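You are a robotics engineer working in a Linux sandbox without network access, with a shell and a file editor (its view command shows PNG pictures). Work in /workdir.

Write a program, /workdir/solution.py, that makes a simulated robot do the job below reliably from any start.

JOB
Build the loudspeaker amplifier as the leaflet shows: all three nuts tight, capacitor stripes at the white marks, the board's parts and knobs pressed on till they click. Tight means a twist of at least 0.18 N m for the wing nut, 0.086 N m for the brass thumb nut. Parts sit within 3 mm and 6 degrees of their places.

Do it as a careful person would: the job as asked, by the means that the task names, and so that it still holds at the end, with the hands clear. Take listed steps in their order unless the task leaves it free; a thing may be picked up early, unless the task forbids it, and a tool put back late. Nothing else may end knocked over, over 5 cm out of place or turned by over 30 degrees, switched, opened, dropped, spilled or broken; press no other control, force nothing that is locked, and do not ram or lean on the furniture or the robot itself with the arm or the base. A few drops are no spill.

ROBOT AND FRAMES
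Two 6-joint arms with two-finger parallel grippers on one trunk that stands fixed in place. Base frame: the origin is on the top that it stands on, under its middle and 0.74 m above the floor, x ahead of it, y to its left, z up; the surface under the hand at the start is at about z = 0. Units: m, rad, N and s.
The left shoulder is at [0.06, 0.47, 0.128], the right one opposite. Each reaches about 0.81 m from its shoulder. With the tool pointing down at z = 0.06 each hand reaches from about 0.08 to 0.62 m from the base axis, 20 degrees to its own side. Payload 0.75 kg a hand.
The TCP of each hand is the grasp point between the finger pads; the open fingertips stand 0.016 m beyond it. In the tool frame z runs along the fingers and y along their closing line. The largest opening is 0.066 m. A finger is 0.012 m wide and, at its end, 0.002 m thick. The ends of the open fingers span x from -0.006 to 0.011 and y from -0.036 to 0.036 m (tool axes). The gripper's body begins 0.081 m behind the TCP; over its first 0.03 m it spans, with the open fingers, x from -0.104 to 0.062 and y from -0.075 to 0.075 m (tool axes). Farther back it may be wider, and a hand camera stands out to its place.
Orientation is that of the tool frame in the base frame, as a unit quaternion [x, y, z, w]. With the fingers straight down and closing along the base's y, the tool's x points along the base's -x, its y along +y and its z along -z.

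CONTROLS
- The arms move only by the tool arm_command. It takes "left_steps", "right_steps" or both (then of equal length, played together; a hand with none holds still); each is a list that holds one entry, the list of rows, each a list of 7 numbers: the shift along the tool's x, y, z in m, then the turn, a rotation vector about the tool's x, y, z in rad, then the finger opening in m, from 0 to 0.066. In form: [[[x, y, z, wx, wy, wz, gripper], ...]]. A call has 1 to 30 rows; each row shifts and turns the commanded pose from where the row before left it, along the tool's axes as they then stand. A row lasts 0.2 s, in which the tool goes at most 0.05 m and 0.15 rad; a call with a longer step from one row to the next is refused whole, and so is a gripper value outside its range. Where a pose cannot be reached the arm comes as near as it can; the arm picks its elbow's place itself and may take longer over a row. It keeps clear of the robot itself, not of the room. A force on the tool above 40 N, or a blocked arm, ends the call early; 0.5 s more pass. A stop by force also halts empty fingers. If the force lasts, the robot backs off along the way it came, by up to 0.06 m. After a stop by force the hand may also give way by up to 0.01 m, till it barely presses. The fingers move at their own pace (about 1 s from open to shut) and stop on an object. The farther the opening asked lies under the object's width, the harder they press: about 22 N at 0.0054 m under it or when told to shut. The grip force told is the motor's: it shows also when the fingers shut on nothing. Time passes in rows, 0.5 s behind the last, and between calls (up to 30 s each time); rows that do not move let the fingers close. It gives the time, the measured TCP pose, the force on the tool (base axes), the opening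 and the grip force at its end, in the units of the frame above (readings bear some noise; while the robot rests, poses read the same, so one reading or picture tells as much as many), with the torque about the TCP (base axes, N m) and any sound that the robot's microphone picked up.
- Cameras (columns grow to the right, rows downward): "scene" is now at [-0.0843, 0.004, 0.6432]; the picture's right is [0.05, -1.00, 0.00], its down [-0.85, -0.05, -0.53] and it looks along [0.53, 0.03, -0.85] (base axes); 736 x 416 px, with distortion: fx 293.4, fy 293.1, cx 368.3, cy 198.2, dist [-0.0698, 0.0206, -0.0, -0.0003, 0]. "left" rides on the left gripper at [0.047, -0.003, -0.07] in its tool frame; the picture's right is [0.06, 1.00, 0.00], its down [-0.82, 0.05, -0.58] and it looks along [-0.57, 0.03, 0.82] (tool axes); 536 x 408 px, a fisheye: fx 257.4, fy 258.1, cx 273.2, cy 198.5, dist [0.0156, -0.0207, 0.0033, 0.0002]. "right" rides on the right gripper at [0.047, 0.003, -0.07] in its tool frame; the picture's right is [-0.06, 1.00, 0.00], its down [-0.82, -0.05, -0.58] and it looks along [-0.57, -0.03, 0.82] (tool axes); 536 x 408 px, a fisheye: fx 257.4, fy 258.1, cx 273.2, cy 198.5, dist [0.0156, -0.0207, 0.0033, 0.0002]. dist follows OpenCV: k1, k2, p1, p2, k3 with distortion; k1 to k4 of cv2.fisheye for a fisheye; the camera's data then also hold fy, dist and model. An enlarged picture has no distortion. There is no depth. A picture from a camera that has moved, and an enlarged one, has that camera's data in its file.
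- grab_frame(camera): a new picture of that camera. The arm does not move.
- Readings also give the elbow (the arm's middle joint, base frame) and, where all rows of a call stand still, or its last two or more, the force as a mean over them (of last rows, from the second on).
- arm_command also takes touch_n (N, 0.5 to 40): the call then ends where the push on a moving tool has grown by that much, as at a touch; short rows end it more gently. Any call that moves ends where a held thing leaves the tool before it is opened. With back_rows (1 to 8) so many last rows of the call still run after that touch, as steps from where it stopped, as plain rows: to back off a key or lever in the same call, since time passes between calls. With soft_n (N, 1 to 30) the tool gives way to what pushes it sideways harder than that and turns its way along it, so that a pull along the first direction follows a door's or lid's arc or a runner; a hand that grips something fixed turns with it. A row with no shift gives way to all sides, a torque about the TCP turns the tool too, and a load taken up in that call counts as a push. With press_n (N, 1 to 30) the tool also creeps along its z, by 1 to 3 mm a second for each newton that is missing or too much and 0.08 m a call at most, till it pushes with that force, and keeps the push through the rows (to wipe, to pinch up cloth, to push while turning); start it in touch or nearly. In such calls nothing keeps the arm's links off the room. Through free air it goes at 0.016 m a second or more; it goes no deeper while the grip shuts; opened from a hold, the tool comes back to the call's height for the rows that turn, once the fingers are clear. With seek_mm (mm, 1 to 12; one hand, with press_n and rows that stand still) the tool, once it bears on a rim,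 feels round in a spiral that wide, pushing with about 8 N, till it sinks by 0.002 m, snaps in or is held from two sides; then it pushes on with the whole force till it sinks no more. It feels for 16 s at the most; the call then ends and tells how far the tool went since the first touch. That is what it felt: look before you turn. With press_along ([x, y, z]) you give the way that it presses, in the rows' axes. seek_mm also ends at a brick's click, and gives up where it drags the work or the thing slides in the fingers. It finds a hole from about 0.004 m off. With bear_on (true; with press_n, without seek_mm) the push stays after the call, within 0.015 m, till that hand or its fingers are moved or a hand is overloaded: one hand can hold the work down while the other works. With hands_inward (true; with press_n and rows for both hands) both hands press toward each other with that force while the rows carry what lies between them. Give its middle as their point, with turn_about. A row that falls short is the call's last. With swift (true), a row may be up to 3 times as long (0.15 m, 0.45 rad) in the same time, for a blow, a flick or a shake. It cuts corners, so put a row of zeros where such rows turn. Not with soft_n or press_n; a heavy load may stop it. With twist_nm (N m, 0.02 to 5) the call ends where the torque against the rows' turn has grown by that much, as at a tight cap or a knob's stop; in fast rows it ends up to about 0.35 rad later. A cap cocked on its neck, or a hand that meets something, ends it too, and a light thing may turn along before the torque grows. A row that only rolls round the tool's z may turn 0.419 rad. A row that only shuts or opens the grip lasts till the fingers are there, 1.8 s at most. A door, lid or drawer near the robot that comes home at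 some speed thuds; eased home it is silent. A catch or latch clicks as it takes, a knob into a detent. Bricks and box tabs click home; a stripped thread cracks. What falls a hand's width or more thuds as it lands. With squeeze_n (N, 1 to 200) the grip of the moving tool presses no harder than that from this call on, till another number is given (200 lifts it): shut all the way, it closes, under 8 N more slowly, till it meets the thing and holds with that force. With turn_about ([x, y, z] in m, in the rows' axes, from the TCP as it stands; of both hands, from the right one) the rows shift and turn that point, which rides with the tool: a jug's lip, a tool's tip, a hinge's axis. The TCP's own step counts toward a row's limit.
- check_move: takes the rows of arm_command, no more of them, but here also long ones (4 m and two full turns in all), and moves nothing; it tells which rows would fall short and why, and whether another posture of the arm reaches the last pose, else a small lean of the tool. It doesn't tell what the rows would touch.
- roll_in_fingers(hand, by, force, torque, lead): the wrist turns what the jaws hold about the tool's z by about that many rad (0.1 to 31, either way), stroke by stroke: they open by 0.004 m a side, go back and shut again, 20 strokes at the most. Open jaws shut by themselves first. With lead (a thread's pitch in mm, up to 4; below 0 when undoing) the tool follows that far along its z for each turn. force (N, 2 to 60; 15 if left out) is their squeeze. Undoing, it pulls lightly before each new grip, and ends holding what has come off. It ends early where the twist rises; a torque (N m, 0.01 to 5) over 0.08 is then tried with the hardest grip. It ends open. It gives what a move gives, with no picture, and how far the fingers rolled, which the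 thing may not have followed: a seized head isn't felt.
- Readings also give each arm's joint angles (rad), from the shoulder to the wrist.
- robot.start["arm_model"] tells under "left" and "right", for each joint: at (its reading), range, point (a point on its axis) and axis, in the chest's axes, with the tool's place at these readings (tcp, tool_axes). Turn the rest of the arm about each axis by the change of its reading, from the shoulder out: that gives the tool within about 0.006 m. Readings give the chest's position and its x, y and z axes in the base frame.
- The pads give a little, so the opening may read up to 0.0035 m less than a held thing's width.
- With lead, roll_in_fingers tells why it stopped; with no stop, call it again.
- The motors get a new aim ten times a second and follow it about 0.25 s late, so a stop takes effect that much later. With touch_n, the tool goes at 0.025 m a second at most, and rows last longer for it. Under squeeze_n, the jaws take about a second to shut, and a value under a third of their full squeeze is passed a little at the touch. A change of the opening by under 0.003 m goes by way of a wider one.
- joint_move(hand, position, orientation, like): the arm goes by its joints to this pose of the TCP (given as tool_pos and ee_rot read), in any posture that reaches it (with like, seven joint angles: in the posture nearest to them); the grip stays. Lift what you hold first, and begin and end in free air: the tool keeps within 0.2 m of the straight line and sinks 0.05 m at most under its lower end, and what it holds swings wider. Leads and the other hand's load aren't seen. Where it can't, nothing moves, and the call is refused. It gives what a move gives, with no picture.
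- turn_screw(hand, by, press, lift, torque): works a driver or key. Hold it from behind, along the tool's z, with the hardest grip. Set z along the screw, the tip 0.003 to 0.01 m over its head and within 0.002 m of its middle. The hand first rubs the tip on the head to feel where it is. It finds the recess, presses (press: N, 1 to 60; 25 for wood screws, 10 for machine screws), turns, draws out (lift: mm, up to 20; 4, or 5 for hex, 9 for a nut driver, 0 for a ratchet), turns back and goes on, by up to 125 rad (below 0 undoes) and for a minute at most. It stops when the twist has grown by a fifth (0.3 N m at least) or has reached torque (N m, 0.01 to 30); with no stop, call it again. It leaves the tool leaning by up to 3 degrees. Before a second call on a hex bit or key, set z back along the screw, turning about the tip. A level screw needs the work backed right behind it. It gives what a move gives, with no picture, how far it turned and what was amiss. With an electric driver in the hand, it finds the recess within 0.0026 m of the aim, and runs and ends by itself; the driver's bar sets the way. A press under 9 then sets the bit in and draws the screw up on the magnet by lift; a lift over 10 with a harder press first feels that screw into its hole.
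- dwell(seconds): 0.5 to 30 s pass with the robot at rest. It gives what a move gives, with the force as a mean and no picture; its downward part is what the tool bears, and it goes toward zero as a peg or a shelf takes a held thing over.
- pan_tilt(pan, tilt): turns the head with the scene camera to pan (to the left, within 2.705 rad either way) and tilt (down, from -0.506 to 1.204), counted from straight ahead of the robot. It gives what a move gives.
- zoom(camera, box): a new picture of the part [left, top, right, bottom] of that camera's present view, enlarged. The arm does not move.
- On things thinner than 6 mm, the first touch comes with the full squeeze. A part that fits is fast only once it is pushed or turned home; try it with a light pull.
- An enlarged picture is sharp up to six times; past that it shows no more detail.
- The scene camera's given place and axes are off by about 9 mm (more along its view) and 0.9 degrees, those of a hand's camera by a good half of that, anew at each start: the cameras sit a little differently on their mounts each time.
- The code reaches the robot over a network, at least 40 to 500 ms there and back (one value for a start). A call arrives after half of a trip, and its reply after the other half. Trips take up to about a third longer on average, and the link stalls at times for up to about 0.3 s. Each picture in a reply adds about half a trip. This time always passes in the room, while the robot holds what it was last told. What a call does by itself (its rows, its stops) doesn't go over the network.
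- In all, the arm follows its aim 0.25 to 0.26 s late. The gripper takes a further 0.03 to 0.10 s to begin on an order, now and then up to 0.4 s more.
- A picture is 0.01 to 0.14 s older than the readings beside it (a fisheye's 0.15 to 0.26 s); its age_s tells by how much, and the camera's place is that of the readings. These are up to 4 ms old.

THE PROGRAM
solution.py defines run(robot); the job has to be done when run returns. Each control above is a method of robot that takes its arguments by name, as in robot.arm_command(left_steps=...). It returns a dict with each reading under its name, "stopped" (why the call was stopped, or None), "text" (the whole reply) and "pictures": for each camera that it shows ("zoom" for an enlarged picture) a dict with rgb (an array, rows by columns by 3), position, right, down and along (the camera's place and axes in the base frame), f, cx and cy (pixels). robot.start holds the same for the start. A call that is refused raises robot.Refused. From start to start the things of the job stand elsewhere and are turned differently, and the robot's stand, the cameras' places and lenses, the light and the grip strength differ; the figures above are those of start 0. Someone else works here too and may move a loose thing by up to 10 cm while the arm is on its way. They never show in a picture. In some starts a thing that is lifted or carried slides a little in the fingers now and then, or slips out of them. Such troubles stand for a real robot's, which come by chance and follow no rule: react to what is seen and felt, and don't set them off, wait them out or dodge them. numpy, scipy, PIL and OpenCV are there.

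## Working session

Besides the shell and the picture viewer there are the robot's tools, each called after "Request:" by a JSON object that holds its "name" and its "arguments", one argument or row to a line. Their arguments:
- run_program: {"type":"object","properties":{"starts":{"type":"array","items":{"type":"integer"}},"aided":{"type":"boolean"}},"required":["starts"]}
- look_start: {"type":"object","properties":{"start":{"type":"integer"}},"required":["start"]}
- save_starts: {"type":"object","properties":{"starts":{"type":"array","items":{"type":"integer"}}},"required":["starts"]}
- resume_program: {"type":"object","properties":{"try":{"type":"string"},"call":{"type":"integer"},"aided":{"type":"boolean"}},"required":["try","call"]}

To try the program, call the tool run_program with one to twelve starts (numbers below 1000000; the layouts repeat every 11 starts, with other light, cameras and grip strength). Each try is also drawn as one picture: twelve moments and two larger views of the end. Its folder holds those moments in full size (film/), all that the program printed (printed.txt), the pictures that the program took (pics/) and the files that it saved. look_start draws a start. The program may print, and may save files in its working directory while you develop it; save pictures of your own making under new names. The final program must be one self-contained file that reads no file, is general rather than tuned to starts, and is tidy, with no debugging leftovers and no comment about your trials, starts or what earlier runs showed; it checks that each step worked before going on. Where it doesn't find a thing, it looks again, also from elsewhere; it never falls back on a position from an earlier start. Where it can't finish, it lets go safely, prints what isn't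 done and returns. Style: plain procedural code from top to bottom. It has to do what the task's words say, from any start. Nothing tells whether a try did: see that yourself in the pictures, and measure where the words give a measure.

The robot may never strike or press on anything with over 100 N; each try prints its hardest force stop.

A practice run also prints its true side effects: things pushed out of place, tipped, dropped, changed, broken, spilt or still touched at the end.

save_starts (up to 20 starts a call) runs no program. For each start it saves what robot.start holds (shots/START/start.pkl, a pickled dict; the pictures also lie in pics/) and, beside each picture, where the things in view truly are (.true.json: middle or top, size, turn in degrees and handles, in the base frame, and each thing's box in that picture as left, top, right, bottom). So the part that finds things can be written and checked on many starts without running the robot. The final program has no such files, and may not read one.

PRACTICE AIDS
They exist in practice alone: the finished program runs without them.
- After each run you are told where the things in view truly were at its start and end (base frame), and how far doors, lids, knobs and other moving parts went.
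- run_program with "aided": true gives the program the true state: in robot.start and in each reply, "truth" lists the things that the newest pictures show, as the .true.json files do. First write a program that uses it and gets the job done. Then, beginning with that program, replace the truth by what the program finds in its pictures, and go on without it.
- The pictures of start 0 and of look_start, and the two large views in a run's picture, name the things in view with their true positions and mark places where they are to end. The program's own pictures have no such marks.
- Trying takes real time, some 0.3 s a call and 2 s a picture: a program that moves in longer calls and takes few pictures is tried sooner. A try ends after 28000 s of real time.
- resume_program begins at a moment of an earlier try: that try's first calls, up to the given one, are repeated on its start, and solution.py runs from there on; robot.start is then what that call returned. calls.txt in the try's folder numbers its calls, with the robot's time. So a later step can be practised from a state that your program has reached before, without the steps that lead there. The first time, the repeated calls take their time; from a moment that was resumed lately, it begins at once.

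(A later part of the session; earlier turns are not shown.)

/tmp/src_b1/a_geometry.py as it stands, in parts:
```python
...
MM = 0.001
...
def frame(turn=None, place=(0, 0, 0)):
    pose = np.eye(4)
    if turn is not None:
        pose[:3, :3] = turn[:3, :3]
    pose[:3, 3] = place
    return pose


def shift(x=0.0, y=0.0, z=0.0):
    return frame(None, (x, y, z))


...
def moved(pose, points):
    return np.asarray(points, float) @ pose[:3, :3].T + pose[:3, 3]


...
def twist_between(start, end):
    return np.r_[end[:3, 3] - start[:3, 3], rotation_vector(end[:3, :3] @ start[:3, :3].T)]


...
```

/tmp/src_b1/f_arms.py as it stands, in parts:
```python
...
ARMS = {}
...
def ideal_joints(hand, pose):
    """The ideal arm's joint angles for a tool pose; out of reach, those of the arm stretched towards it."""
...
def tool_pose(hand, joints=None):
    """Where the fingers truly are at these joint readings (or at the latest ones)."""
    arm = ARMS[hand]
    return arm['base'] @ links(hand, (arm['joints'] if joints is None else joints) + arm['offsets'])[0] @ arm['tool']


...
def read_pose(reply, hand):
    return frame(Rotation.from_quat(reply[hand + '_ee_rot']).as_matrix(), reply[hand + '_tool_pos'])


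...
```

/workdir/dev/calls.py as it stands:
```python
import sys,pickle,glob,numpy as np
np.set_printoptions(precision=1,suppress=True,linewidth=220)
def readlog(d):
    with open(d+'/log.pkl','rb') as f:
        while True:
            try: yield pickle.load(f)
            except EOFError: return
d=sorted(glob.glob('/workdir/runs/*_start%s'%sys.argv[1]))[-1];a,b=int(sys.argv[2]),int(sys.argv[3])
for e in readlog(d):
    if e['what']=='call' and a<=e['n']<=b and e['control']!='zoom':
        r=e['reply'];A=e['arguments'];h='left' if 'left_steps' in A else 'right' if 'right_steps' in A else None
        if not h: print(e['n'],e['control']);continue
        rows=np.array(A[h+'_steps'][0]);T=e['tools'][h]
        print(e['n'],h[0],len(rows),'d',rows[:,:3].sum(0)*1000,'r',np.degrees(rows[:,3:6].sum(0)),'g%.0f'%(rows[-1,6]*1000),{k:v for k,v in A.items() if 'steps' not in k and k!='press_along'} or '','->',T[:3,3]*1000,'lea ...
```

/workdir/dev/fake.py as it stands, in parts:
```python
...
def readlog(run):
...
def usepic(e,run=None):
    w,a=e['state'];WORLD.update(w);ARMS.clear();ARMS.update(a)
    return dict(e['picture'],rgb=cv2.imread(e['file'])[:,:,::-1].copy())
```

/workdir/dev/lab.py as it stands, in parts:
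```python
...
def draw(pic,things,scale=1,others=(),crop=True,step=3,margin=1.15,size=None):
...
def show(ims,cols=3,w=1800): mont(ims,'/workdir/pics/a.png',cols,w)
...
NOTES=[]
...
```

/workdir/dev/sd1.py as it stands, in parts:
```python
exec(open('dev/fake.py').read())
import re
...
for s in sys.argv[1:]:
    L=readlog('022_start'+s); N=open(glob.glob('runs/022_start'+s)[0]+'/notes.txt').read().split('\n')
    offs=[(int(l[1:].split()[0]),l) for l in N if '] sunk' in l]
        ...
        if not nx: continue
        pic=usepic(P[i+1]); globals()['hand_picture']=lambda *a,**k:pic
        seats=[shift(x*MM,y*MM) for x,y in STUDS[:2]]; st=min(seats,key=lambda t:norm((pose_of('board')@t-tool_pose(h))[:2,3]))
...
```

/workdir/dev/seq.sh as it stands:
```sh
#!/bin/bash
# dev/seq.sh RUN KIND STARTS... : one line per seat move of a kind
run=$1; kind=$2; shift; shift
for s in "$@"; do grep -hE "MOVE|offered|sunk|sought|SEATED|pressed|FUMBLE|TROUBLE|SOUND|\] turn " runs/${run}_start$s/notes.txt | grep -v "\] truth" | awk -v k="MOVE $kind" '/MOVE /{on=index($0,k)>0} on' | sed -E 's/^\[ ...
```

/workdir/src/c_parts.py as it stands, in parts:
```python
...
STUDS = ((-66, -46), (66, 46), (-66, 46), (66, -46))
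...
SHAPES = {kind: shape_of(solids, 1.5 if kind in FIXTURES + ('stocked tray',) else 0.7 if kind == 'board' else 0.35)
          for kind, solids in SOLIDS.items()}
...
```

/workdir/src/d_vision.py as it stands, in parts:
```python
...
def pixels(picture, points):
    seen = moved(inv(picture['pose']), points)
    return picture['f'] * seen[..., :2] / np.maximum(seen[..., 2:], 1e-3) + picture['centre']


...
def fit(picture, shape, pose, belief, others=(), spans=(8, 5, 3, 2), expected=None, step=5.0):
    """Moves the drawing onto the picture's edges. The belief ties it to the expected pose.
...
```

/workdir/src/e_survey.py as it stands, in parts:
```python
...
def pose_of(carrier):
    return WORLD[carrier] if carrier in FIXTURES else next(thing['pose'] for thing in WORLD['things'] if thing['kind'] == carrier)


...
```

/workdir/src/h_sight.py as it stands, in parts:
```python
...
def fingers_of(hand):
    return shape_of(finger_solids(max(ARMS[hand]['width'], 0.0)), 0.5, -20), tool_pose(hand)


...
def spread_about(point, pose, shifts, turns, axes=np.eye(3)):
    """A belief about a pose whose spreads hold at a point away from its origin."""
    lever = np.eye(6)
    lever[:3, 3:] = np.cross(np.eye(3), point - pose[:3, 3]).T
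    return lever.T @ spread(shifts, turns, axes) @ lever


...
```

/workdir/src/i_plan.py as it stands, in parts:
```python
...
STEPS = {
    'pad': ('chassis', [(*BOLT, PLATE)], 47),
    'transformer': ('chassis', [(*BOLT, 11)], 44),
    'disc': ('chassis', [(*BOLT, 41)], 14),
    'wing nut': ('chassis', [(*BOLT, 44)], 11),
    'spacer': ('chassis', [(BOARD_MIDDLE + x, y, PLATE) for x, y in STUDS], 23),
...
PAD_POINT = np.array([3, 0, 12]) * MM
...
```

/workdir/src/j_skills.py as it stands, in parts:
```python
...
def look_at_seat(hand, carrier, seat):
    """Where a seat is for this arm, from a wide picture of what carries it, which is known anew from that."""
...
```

View /workdir/pics/a.png

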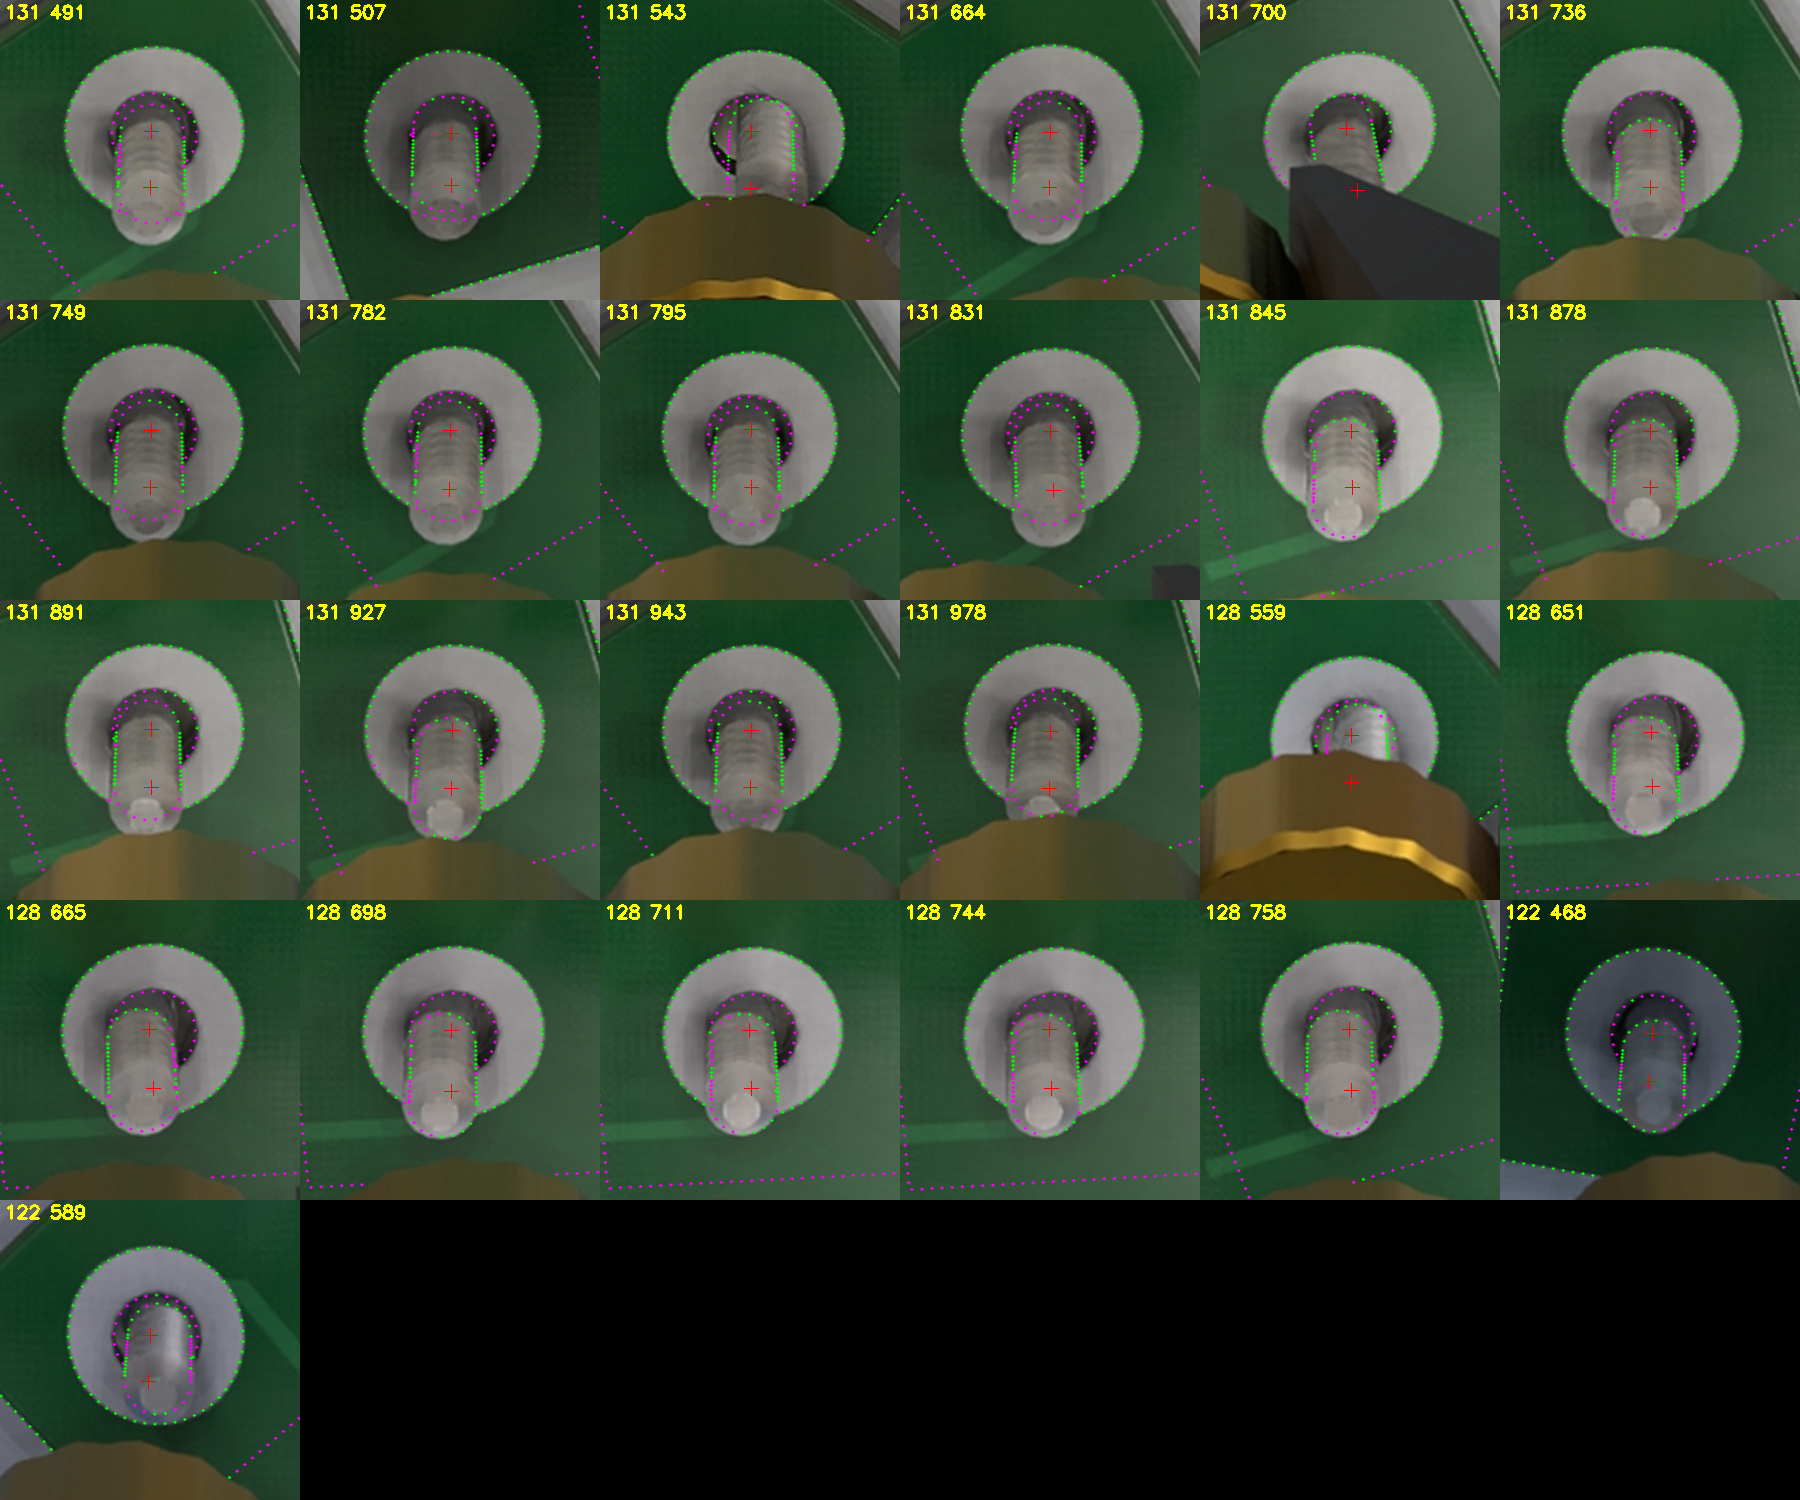

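```bash
cd /workdir; python3 dev/sd1.py 121 123 124 125 126 127 129 | cut -d' ' -f1-3,8- | sed 's/chassis \[[^]]*\]//'; W=250 dev/seq.sh 022 "thumb" 121 122 123 124 125 126 127 128 129 | grep -v "rest [0-9]*$" | sed -E 's/\|S .*//' | cut -c1-120
```

```text
121 532 r 0.3] stud0.52 [0.6 0.5]  sunk [0.6 0.1] h 4.2 OK
121 652 l 0. ] stud0.53 [-1.   0.2]  sunk [ 0.9 -0.1] h 5.81 OK
123 650 r 0.1] stud0.58 [-0.9  0.1]  sunk [ 0.1 -0.4] h 9.12 
123 772 l 0.1] stud0.68 [-0.1  0.7]  sunk [ 1.5 -0. ] h 9.19 
124 453 r 0.1] stud0.59 [0.3 0.4]  sunk [-0.4 -0.3] h 9.14 
124 558 l 0.1] stud0.59 [ 0.4 -0.5]  sunk [0.8 1.6] h 9.01 
125 459 r 0.1] stud0.53 [-0.6 -0.1]  sunk [-0.3 -0.4] h 3.16 OK
125 617 l 0.1] stud0.66 [-0.2  0.5]  sunk [1.5 0.9] h 7.64 
126 792 r ] stud0.53 [-0.3 -0.4]  sunk [ 0.8 -0.4] h 3.64 OK
126 916 l 0.1] stud0.48 [0.2 0.4]  sunk [-0.4 -0.2] h 8.34 
126 929 l 0. ] stud0.52 [0.2 0.4]  sunk [-1.6  0.1] h 9.28 
127 461 r 0.1] stud0.56 [-0.1 -0.2]  sunk [ 0.5 -1. ] h 9.27 
127 582 l 0.4] stud0.51 [0.1 0.9]  sunk [ 2.4 -0.3] h 8.65 
129 561 r 0.2] stud0.47 [-0.5  0. ]  sunk [-0.1  0. ] h 3.37 OK
129 677 l 0.1] stud0.59 [0.1 0.8]  sunk [-1.2  0.2] h 9.35 

121:520 r seat 0|off 0.1 0.5 12.27|sunk [0.5 -0.2 4.2]
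121:639 l seat 10|off -0.0 0.4 7.7|sunk [-0.7 0.5 5.8]
121:699 l rest 10|TROUBLE thumb nut stopped in row 3 (left hand): the force on the tool passed its limit at 40 N (the re

122:455 r seat 0|off 0.1 -0.3 12.51|sunk [-0.6 -1.0 9.3]|sought [-0.1 0.1 4.3]
122:578 l seat 0|off 0.0 -0.1 9.85|sunk [-0.1 -0.6 8.0]|sought [1.5 0.7 2.6]

123:638 r seat 0|off -0.1 -0.2 11.05|sunk [0.0 0.3 9.1]|sought [2.0 -0.1 2.8]
123:758 l seat 0|off 0.0 -0.5 11.19|sunk [-0.7 -1.3 9.1]|sought [-0.0 0.5 3.7]

124:441 r seat 0|off -0.0 -0.9 12.56|sunk [-0.3 -0.2 9.1]|sought [2.2 1.2 2.3]
124:546 l seat 0|off 0.4 0.0 9.2|sunk [-0.5 -1.7 9.0]|sought [0.6 -0.0 3.8]

125:447 r seat 0|off 0.5 2.1 15.31|sunk [-0.4 0.1 3.1]
125:605 l seat 0|off 0.1 -0.5 11.92|sunk [-1.2 -1.2 7.6]|sought [0.7 1.1 1.7]

126:778 r seat 0|off -0.0 -0.2 10.84|sunk [-0.6 -0.5 3.6]
126:903 l seat 0|off -0.2 0.1 12.62|sunk [-0.4 -0.2 8.3]|sought [0.5 -6.7 5.5]|FUMBLE
126:927 l seat 0|off 0.0 -0.0 11.64|sunk [-0.7 -1.4 9.2]|sought [0.7 1. 3.7]

127:449 r seat 0|off -0.0 -1.2 10.66|sunk [0.4 0.9 9.2]|sought [-0.8 -1.4 3.7]
127:568 l seat 0|off -0.1 0.2 10.26|sunk [-0.9 -2.1 8.6]|sought [1.6 1.4 3.2]

128:548 l seat 0|off -0.3 0.5 11.26|sunk [0.5 1.0 3.8]
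128:638 r seat 0|off -0.0 -0.1 10.89|sunk [-0.8 -1.2 9.7]|sought [-1.7 -5.2 5.5]|FUMBLE
128:663 r seat 0|off 0.1 0.2 10.6|sunk [-0.9 -1.8 9.5]|sought [-2.0 -4.9 5.4]|FUMBLE
128:687 r seat 0|off 0.4 -0.0 10.67|sunk [-1.4 -1.1 9.3]|sought [-3.3 -3.8 5.2]|FUMBLE
128:709 r seat 0|off 0.1 -0.4 10.76|sunk [-1.4 -1.1 8.9]|sought [-5.1 -6.9 -0.1]|FUMBLE
128:733 r seat 0|off -0.0 0.6 9.57|sunk [-1.3 -2.1 9.3]|sought [-3.7 -5.1 4.8]|FUMBLE
128:756 r seat 0|off -0.5 -0.0 9.28|sunk [0.4 -0.2 8.9]|sought [2.6 0.5 3.7]

129:549 r seat 0|off -0.2 -0.3 11.62|sunk [0.0 0.1 3.3]
129:665 l seat 0|off 0.1 -0. 11.88|sunk [-0.4 -1.1 9.3]|sought [0.6 1.3 3.7]
```

View /workdir/pics/a.png

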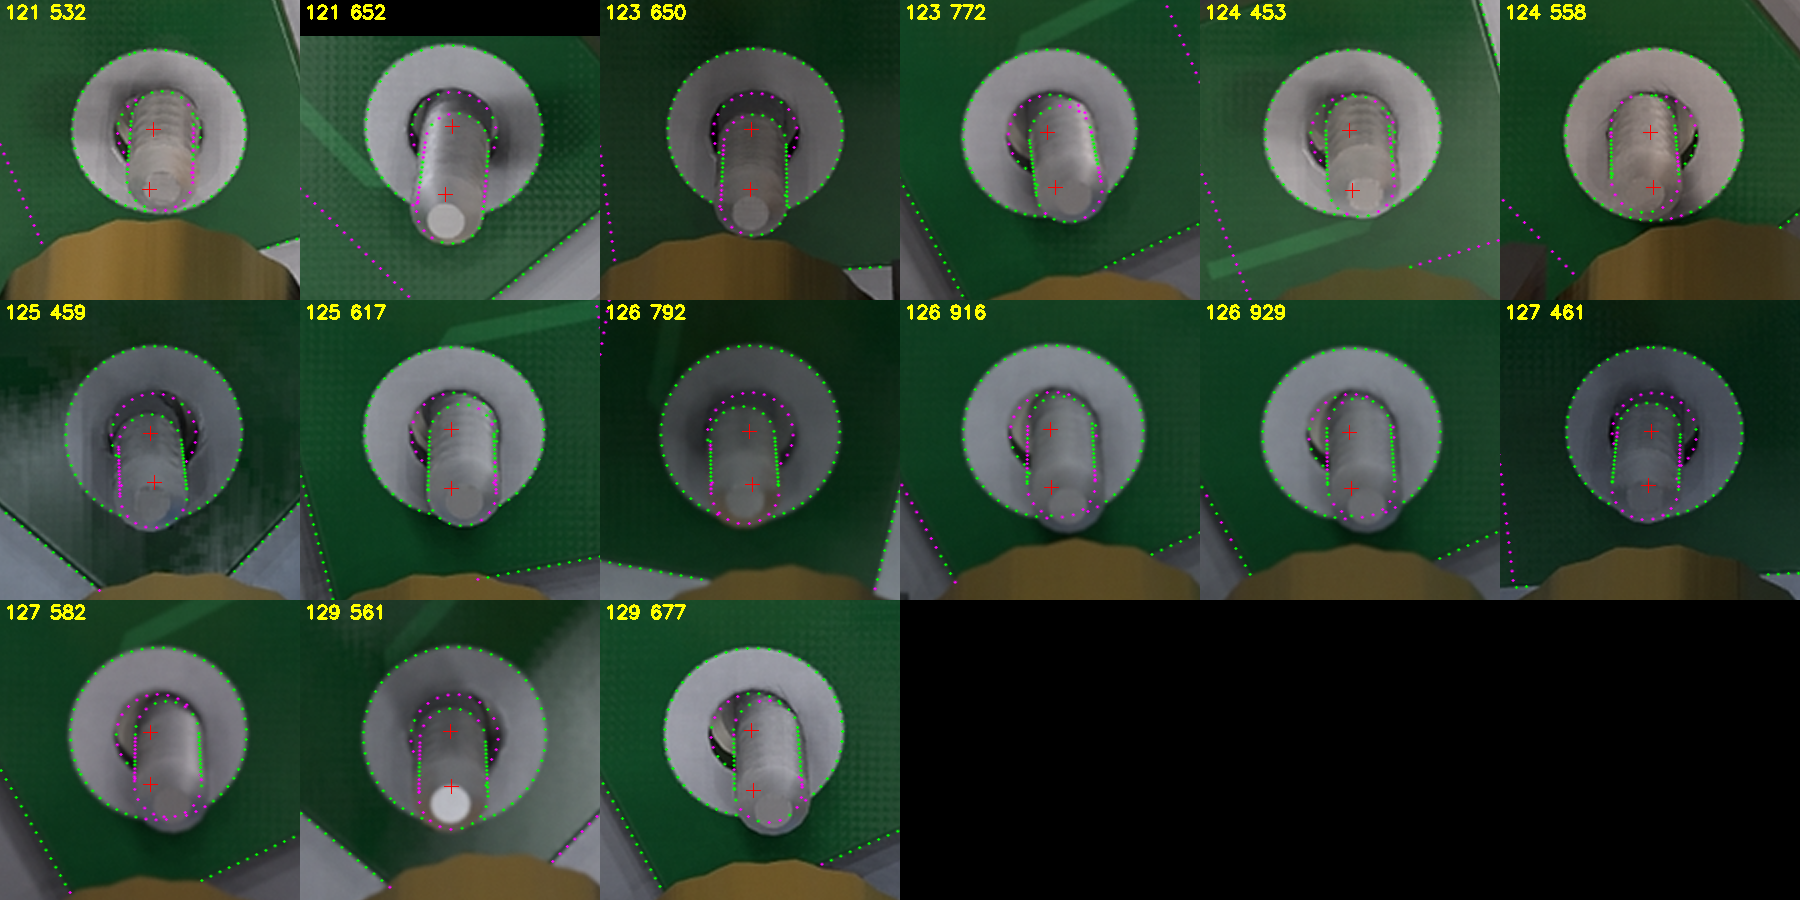

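```bash
cd /workdir; cat > dev/sd2.py <<'E'
exec(open('dev/fake.py').read())
import re
ims=[];np.set_printoptions(precision=1)
for s in sys.argv[1:]:
    L=readlog('022_start'+s); N=open(glob.glob('runs/022_start'+s)[0]+'/notes.txt').read().split('\n')
    sunk={int(l[1:].split()[0])+1:l for l in N if '] sunk' in l}
    P=[e for e in L if e['what']=='picture']
    for i,e in enumerate(P):
        w,a=e['state'];h=e['tag'];held=a[h]['held']
        if not held or held['kind']!='thumb nut' or e['n'] not in sunk: continue
        pic=usepic(P[i-1]); globals()['hand_picture']=lambda *a,**k:pic
        st=min([shift(x*MM,y*MM) for x,y in STUDS[:2]],key=lambda t:norm((pose_of('board')@t-tool_pose(h))[:2,3]))
        seat=look_at_seat(h,'board',st)
        pic=usepic(e);T=tool_pose(h);nut=T@ARMS[h]['held']['grip'];F=[fingers_of(h)]
        B=seat@inv(st); b=fit(pic,SHAPES['board'],B,spread_about(seat[:3,3],B,(3,3,0.01),0.01),F+[(SHAPES['thumb nut'],nut)],(20,14,9,5,3,2),step=3)
        p2=dict(pic,gain=pic['gain']*1.4)
        n=fit(p2,SHAPES['thumb nut'],nut,spread_about(moved(T,PAD_POINT),nut,(1,0.3,0.3),(0.3,8,0.3),T),F,(9,5,3,2),step=3)
        t=lambda X,Y:((X-Y)[:3,3]@T[:3,:3])*1000
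        print(s,e['n'],h[0],'read',t(nut,seat),'board%.2f n%d'%(b['edges'],b['count']),t(b['pose']@st,seat),'nut%.2f'%n['score'],t(n['pose'],nut),'tip %.1f'%np.degrees(twist_between(nut,n['pose'])[3:]@T[:3,1]),'=>',t(n['pose'],b['pose']@st))
        im=draw(pic,[(SHAPES['board'],b['pose']),(SHAPES['thumb nut'],n['pose'])],1,F,crop=False,step=5);im=np.clip(im*1.5,0,255).astype('u1')[60:460,70:470].copy();cv2.putText(im,'%s %d'%(s,e['n']),(4,18),0,0.6,(0,255,255),2);ims.append(im)
show(ims[:12],4,1700)
E
python3 dev/sd2.py 131 128 124 127
```

```text
131 501 r read [ 1.6 -0.2 -8.8] board0.66 n144 [-0.3  0.4 -0. ] nut0.33 [ 0.4 -0.  -0.1] tip 0.7 => [ 2.2 -0.7 -9. ]
131 515 r read [ 1.8 -0.2 -8.6] board0.71 n140 [-0.4 -0.1  0. ] nut0.30 [-0.1 -0.  -0.1] tip -0.6 => [ 2.1 -0.1 -8.8]
131 551 l read [-0.7  0.3 -7.5] board0.59 n170 [-0.8 -0.   0. ] nut0.38 [ 0.5 -0.  -0.4] tip 0.7 => [ 0.5  0.2 -7.9]
131 672 r read [ 1.9 -0.1 -8.2] board0.77 n122 [-0.5  0.2 -0. ] nut0.28 [ 0.1 -0.  -0.2] tip -0.5 => [ 2.5 -0.3 -8.4]
131 708 r read [ 2.1 -0.  -7.9] board0.63 n92 [-0.5  0.4 -0. ] nut0.34 [-0.2 -0.1 -0.5] tip -3.7 => [ 2.4 -0.6 -8.3]
131 743 r read [ 1.3 -0.4 -9.3] board0.62 n145 [-0.2  0.  -0. ] nut0.39 [0.3 0.  0. ] tip 2.0 => [ 1.9 -0.4 -9.2]
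131 756 r read [ 1.6 -0.3 -9.2] board0.66 n127 [-0.7 -0.1 -0. ] nut0.38 [ 0.3  0.  -0. ] tip 1.9 => [ 2.6 -0.1 -9.2]
131 789 r read [ 1.6 -0.1 -8.2] board0.57 n114 [-0.5 -0.1  0. ] nut0.37 [ 0.6 -0.1 -0.3] tip 1.2 => [ 2.7 -0.  -8.5]
131 803 r read [ 1.7  0.5 -8.3] board0.64 n115 [-0.6 -0.2 -0. ] nut0.34 [ 0.3 -0.  -0.4] tip -0.7 => [ 2.5  0.6 -8.7]
131 839 r read [ 1.1 -0.2 -8.8] board0.70 n125 [-1.  -0.1 -0. ] nut0.34 [ 0.1 -0.  -0.2] tip -0.7 => [ 2.1 -0.1 -9. ]
131 852 r read [ 1.3  0.1 -8.8] board0.63 n168 [-0.8  0.3 -0. ] nut0.39 [ 0.3  0.  -0.2] tip 0.5 => [ 2.4 -0.2 -9. ]
131 885 r read [ 1.9 -0.7 -8.4] board0.67 n158 [-0.7  0.2 -0. ] nut0.40 [ 0.4  0.  -0.3] tip -0.1 => [ 3.  -0.9 -8.7]
131 901 r read [ 3.8 -1.2 -8.7] board0.75 n137 [-0.5 -0.2 -0.1] nut0.33 [0.3 0.  0. ] tip 2.6 => [ 4.6 -1.  -8.6]
131 937 r read [ 1.9 -1.5 -8.5] board0.70 n161 [-0.8  0.3 -0. ] nut0.42 [ 0.6  0.  -0.4] tip 0.8 => [ 3.2 -1.7 -8.8]
131 951 r read [ 1.8  0.8 -9.2] board0.77 n106 [-0.6  0.2 -0.1] nut0.37 [ 0.1  0.  -0.1] tip 0.3 => [ 2.5  0.7 -9.2]
131 987 r read [ 2.3 -0.5 -8.4] board0.70 n154 [-0.7  0.4 -0. ] nut0.36 [ 0.5 -0.1 -0.4] tip 0.1 => [ 3.4 -0.9 -8.8]
128 659 r read [ 2.4 -2.9 -9.3] board0.65 n192 [-1.2 -0.3 -0. ] nut0.37 [ 0.1 -0.   0.1] tip 0.3 => [ 3.7 -2.6 -9.1]
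128 673 r read [ 2.7 -2.9 -8.9] board0.57 n187 [-1.   0.2 -0. ] nut0.36 [0.1 0.  0.1] tip 0.3 => [ 3.7 -3.1 -8.8]
128 705 r read [ 2.9 -2.7 -8.7] board0.65 n186 [-1.  -0.2 -0. ] nut0.43 [ 0.2  0.  -0.1] tip 0.6 => [ 4.1 -2.5 -8.8]
128 719 r read [ 2.8 -2.9 -8.5] board0.66 n189 [-1.3 -0.1 -0. ] nut0.37 [-0.1  0.  -0.3] tip -2.1 => [ 4.  -2.8 -8.7]
128 752 r read [ 2.9 -3.4 -8.8] board0.67 n184 [-1.5  0.1 -0. ] nut0.40 [-0.  -0.  -0.1] tip 0.0 => [ 4.4 -3.5 -8.9]
128 765 r read [ 0.7 -1.9 -8.7] board0.43 n192 [-0.8 -0.1  0. ] nut0.34 [-0.  -0.  -0.3] tip -2.8 => [ 1.5 -1.8 -9. ]
124 463 r read [ 0.1  0.8 -5.2] board0.59 n167 [-0.4 -0.4  0. ] nut0.40 [ 0.4  0.  -0.1] tip 1.4 => [ 0.8  1.2 -5.3]
124 566 l read [ 0.4 -1.9 -8.8] board0.73 n129 [-0.4  0.3  0. ] nut0.37 [ 0.3  0.  -0.3] tip 1.1 => [ 1.1 -2.1 -9.1]
127 471 r read [-1.5  2.1 -9.3] board0.80 n148 [ 0.1 -0.  -0. ] nut0.39 [ 0.2  0.  -0.1] tip 1.0 => [-1.4  2.2 -9.3]
127 591 l read [ 1.  -2.1 -8.9] board0.85 n104 [-0.2  0.2 -0. ] nut0.34 [ 0.1 -0.  -0.1] tip 0.7 => [ 1.3 -2.3 -9. ]
```

View /workdir/pics/a.png

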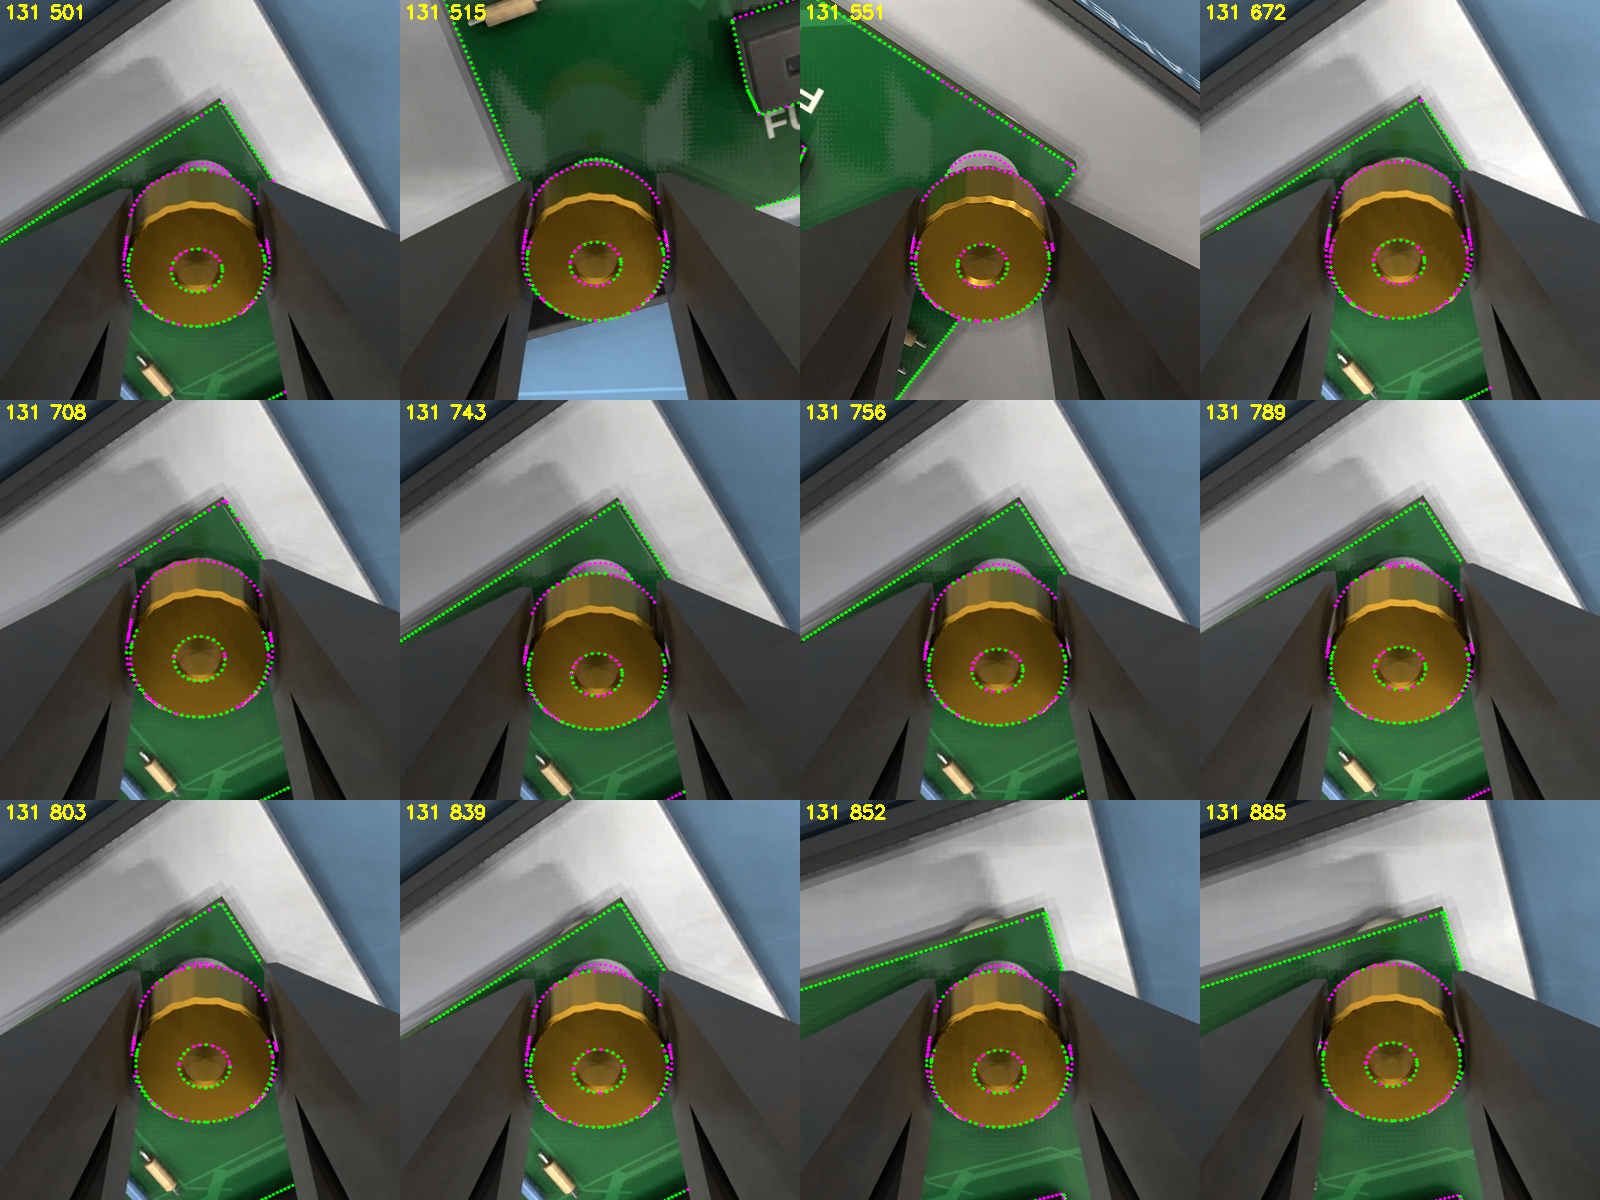

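```bash
cd /workdir; cat > dev/sd3.py <<'E'
exec(open('dev/fake.py').read())
np.set_printoptions(precision=1)
s=sys.argv[1];L=readlog('022_start'+s)
P={e['n']:e for e in L if e['what']=='picture'};C={e['n']:e for e in L if e['what']=='call'}
for n0 in map(int,sys.argv[2:]):
    e=P[n0];h=e['tag'];pic=usepic(e);globals()['hand_picture']=lambda *a,**k:pic
    kind=ARMS[h]['held']['kind'];car=STEPS[kind][0]
    st=min([shift(*np.array(p)*MM) for p in STEPS[kind][1]],key=lambda t:norm((pose_of(car)@t-tool_pose(h))[:2,3]))
    seat=look_at_seat(h,car,st);g=ARMS[h]['held']['grip']
    for n in range(n0,n0+14):
        c=C[n];T=c['tools'][h];r=c['reply'];A=c['arguments']
        q=ideal_joints(h,read_pose(r,h)) if h+'_tool_pos' in r else None
        print(n,c['control'][:4],len(A.get(h+'_steps',[[]])[0]),((T@g-seat)[:3,3]@T[:3,:3])*1000,'t%.1f'%r.get('time',0),None if q is None else q*1000,r.get(h+'_ft_force'),(((tool_pose(h,P[n]['state'][1][h]['joints'])@g-seat)[:3,3]@T[:3,:3])*1000) if n in P else '')
        if 'press_n' in A: break
E
python3 dev/sd3.py 128 652 699;  python3 dev/sd3.py 131 492
```

```text
652 zoom 0 [ -0.4   1.8 -31.9] t0.0 None None [ -0.3   1.6 -32. ]
653 arm_ 1 [ -2.3   1.1 -26.1] t1334.1 [ 1005.8   512.4  1374.1    12.7  1269.7 -2117.7] [-2.2, -0.3, 3.9] 
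654 arm_ 3 [  0.2   0.2 -19.4] t1335.7 [ 1001.7   525.7  1375.     13.9  1253.8 -2116.3] [-0.5, -1.1, 3.1] 
655 arm_ 2 [  1.6   0.1 -15.6] t1337.0 [ 1001.7   524.6  1390.2     8.3  1229.3 -2110.7] [2.2, 1.6, 3.5] 
656 arm_ 3 [ -1.2  -0.2 -11.1] t1338.6 [ 1002.7   530.1  1396.8    17.4  1222.5 -2116.9] [-4.0, -5.7, 0.8] 
657 arm_ 1 [  0.    0.2 -10.9] t1339.8 [ 1002.3   531.1  1395.6    12.7  1222.2 -2115.6] [-0.6, -1.3, -1.0] 
658 arm_ 5 [ 1.1 -1.3 -9.7] t1341.7 [ 1002.9   532.1  1398.2    10.6  1210.4 -2112.4] [-0.6, -0.2, 10.3] 
659 zoom 0 [ 1.1 -1.3 -9.7] t0.0 None None [ 2.4 -2.9 -9.3]
660 arm_ 3 [ 1.8 -5.2 -5.5] t1353.4 [ 1006.9   558.9  1366.7     7.6  1227.3 -2097.3] [-2.2, -2.9, 1.4] 
699 zoom 0 [ -0.1   0.5 -29. ] t0.0 None None [ -0.1   0.5 -29. ]
700 arm_ 1 [ -1.5  -0.3 -26.7] t1427.2 [  997.4   506.1  1377.9    29.2  1258.6 -2125.2] [8.3, 12.1, -1.7] 
701 arm_ 3 [ -1.6   0.3 -21.7] t1428.8 [  997.6   509.   1390.4    27.5  1242.  -2124.9] [-0.2, 1.7, 3.0] 
702 arm_ 4 [ -0.1   0.3 -16.2] t1430.6 [  996.9   520.   1391.2    23.6  1232.7 -2120.5] [0.1, -0.1, 3.5] 
703 arm_ 3 [  0.5  -0.  -10.7] t1432.2 [  996.7   524.7  1402.9    22.4  1210.8 -2128.8] [1.6, 2.0, 1.9] 
704 arm_ 5 [ 1.6 -1.3 -9.3] t1434.2 [  996.9   525.8  1406.1    20.5  1198.2 -2120. ] [1.6, 2.3, 13.9] 
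705 zoom 0 [ 1.6 -1.3 -9.3] t0.0 None None [ 2.9 -2.7 -8.7]
706 arm_ 3 [ 3.5 -4.  -5. ] t1449.4 [  998.1   524.8  1423.2    16.3  1158.3 -2117.7] [-1.3, -2.9, 0.0] 
492 zoom 0 [ -1.    1.2 -31. ] t0.0 None None [ -1.   1. -31.]
493 arm_ 1 [ -0.3   0.  -28. ] t774.1 [  919.5   688.9  1056.1    42.   1417.  -2006.5] [-7.8, -10.2, -0.2] 
494 arm_ 4 [ -0.9  -0.4 -18.8] t775.5 [  920.9   689.   1086.9    42.   1378.7 -2002.3] [12.4, 15.9, -1.3] 
495 arm_ 2 [ -0.7  -0.1 -17.4] t776.5 [  921.6   689.9  1090.4    39.2  1375.  -2001.3] [-1.4, -0.3, 3.4] 
496 arm_ 3 [  1.4  -0.3 -12.2] t777.6 [  921.8   694.   1100.9    30.6  1355.3 -2004. ] [2.3, 2.1, 4.3] 
497 arm_ 1 [ -1.2   1.6 -11.6] t778.4 [  921.2   694.8  1101.1    39.7  1366.7 -2004.2] [-4.3, -5.6, -2.4] 
498 arm_ 1 [  1.3  -2.2 -12. ] t779.1 [  921.5   694.5  1100.3    34.8  1348.4 -1997.2] [5.9, 7.8, 0.8] 
499 arm_ 1 [ -1.1   1.5 -12.3] t779.9 [  921.7   693.5  1100.9    37.9  1367.1 -2003.3] [-4.5, -5.4, -2.9] 
500 arm_ 6 [ 0.1 -0.9 -9.5] t781.7 [  921.7   697.8  1102.9    37.   1350.8 -2001.5] [4.9, 5.7, 15.3] 
501 zoom 0 [ 0.1 -0.9 -9.5] t0.0 None None [ 1.5 -0.2 -8.8]
502 arm_ 3 [ 1.7 -6.4 -5.5] t796.9 [  925.2   741.5  1037.1    31.   1390.1 -1989.8] [3.1, 3.0, 2.7] 
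```

```bash
cd /workdir
cat > dev/sd4.py <<'E'
exec(open('dev/fake.py').read())
ims=[];np.set_printoptions(precision=1)
for s in sys.argv[1:]:
    L=readlog('022_start'+s); N=open(glob.glob('runs/022_start'+s)[0]+'/notes.txt').read().split('\n')
    offs=[(int(l[1:].split()[0]),l) for l in N if '] sunk' in l]
    P=[e for e in L if e['what']=='picture'];k=0
    for i,e in enumerate(P[:-1]):
        w,a=e['state'];h=e['tag'];held=a[h]['held']
        if not held or held['kind']!='thumb nut' or P[i+1]['n']!=e['n']+1 or not [l for n,l in offs if 0<n-e['n']<14]: continue
        k+=1
        if k>3: break
        pic=usepic(P[i+1]); globals()['hand_picture']=lambda *a,**k:pic
        st=min([shift(x*MM,y*MM) for x,y in STUDS[:2]],key=lambda t:norm((pose_of('board')@t-tool_pose(h))[:2,3]))
        seat=look_at_seat(h,'board',st); chs=look_at_seat(h,'chassis',shift(0.05,0,0.022)@st); sc=NOTES[-1][3:5]
        pic=usepic(e);T=tool_pose(h)
        print(s,e['n'],h[0],'e%.2f n%d'%sc,((chs-seat)[:3,3]@T[:3,:3])*1000)
        c=pixels(pic,moved(seat,(0,0,0.003))).astype(int);im=cv2.resize(pic['rgb'][:,:,::-1],None,fx=2,fy=2,interpolation=cv2.INTER_CUBIC);im=np.clip(im*1.3,0,255).astype('u1')
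        for X,col in ((seat,(0,0,255)),(chs,(255,0,0))): cv2.drawMarker(im,tuple((pixels(pic,moved(X,(0,0,0.0092)))*2+0.5).round().astype(int).tolist()),col,0,14,1)
        im=cv2.copyMakeBorder(im,300,300,300,300,0)[max(c[1],-60)*2+150:max(c[1],-60)*2+450,c[0]*2+150:c[0]*2+450].copy();cv2.putText(im,'%s %d'%(s,e['n']),(4,18),0,0.6,(0,255,255),2);ims.append(im)
show(ims,6,1800)
E
python3 dev/sd4.py 121 122 123 124 125 126 127 128 129 131
```

```text
121 532 r e0.83 n197 [0.9 0.  0.6]
121 652 l e0.70 n103 [-0.3 -0.2  1.1]
122 468 r e0.86 n297 [-0.5 -0.1  0.4]
122 589 l e0.91 n157 [-0.4  0.7  1. ]
123 650 r e0.78 n223 [ 0.  -0.3  0.4]
123 772 l e0.83 n180 [0.4 0.9 0.8]
124 453 r e0.65 n185 [0.6 0.1 0.7]
124 558 l e0.86 n191 [ 0.6 -0.9  0.5]
125 459 r e0.74 n241 [-0.5 -0.3  0.7]
125 617 l e0.83 n187 [0.2 0.9 1.1]
126 792 r e0.76 n243 [ 0.1 -0.5  0.7]
126 916 l e0.72 n267 [-0.5  0.4  1.1]
126 929 l e0.76 n273 [-0.5  0.5  1.1]
127 461 r e0.78 n225 [ 0.2 -0.4  0.6]
127 582 l e0.79 n181 [-0.1  0.9  0.7]
128 559 l e0.74 n209 [0.1 0.5 0.4]
128 651 r e0.72 n193 [-0.3 -1.   0.4]
128 665 r e0.70 n180 [-0.3 -1.   0.5]
129 561 r e0.83 n227 [ 0.  -0.2  0.6]
129 677 l e0.83 n285 [-0.4  0.7  0.9]
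131 491 r e0.70 n217 [-0.9 -0.7  0.4]
131 507 r e0.86 n382 [-0.5 -0.3  0.4]
131 543 l e0.61 n252 [0.4 0.5 0.6]
```

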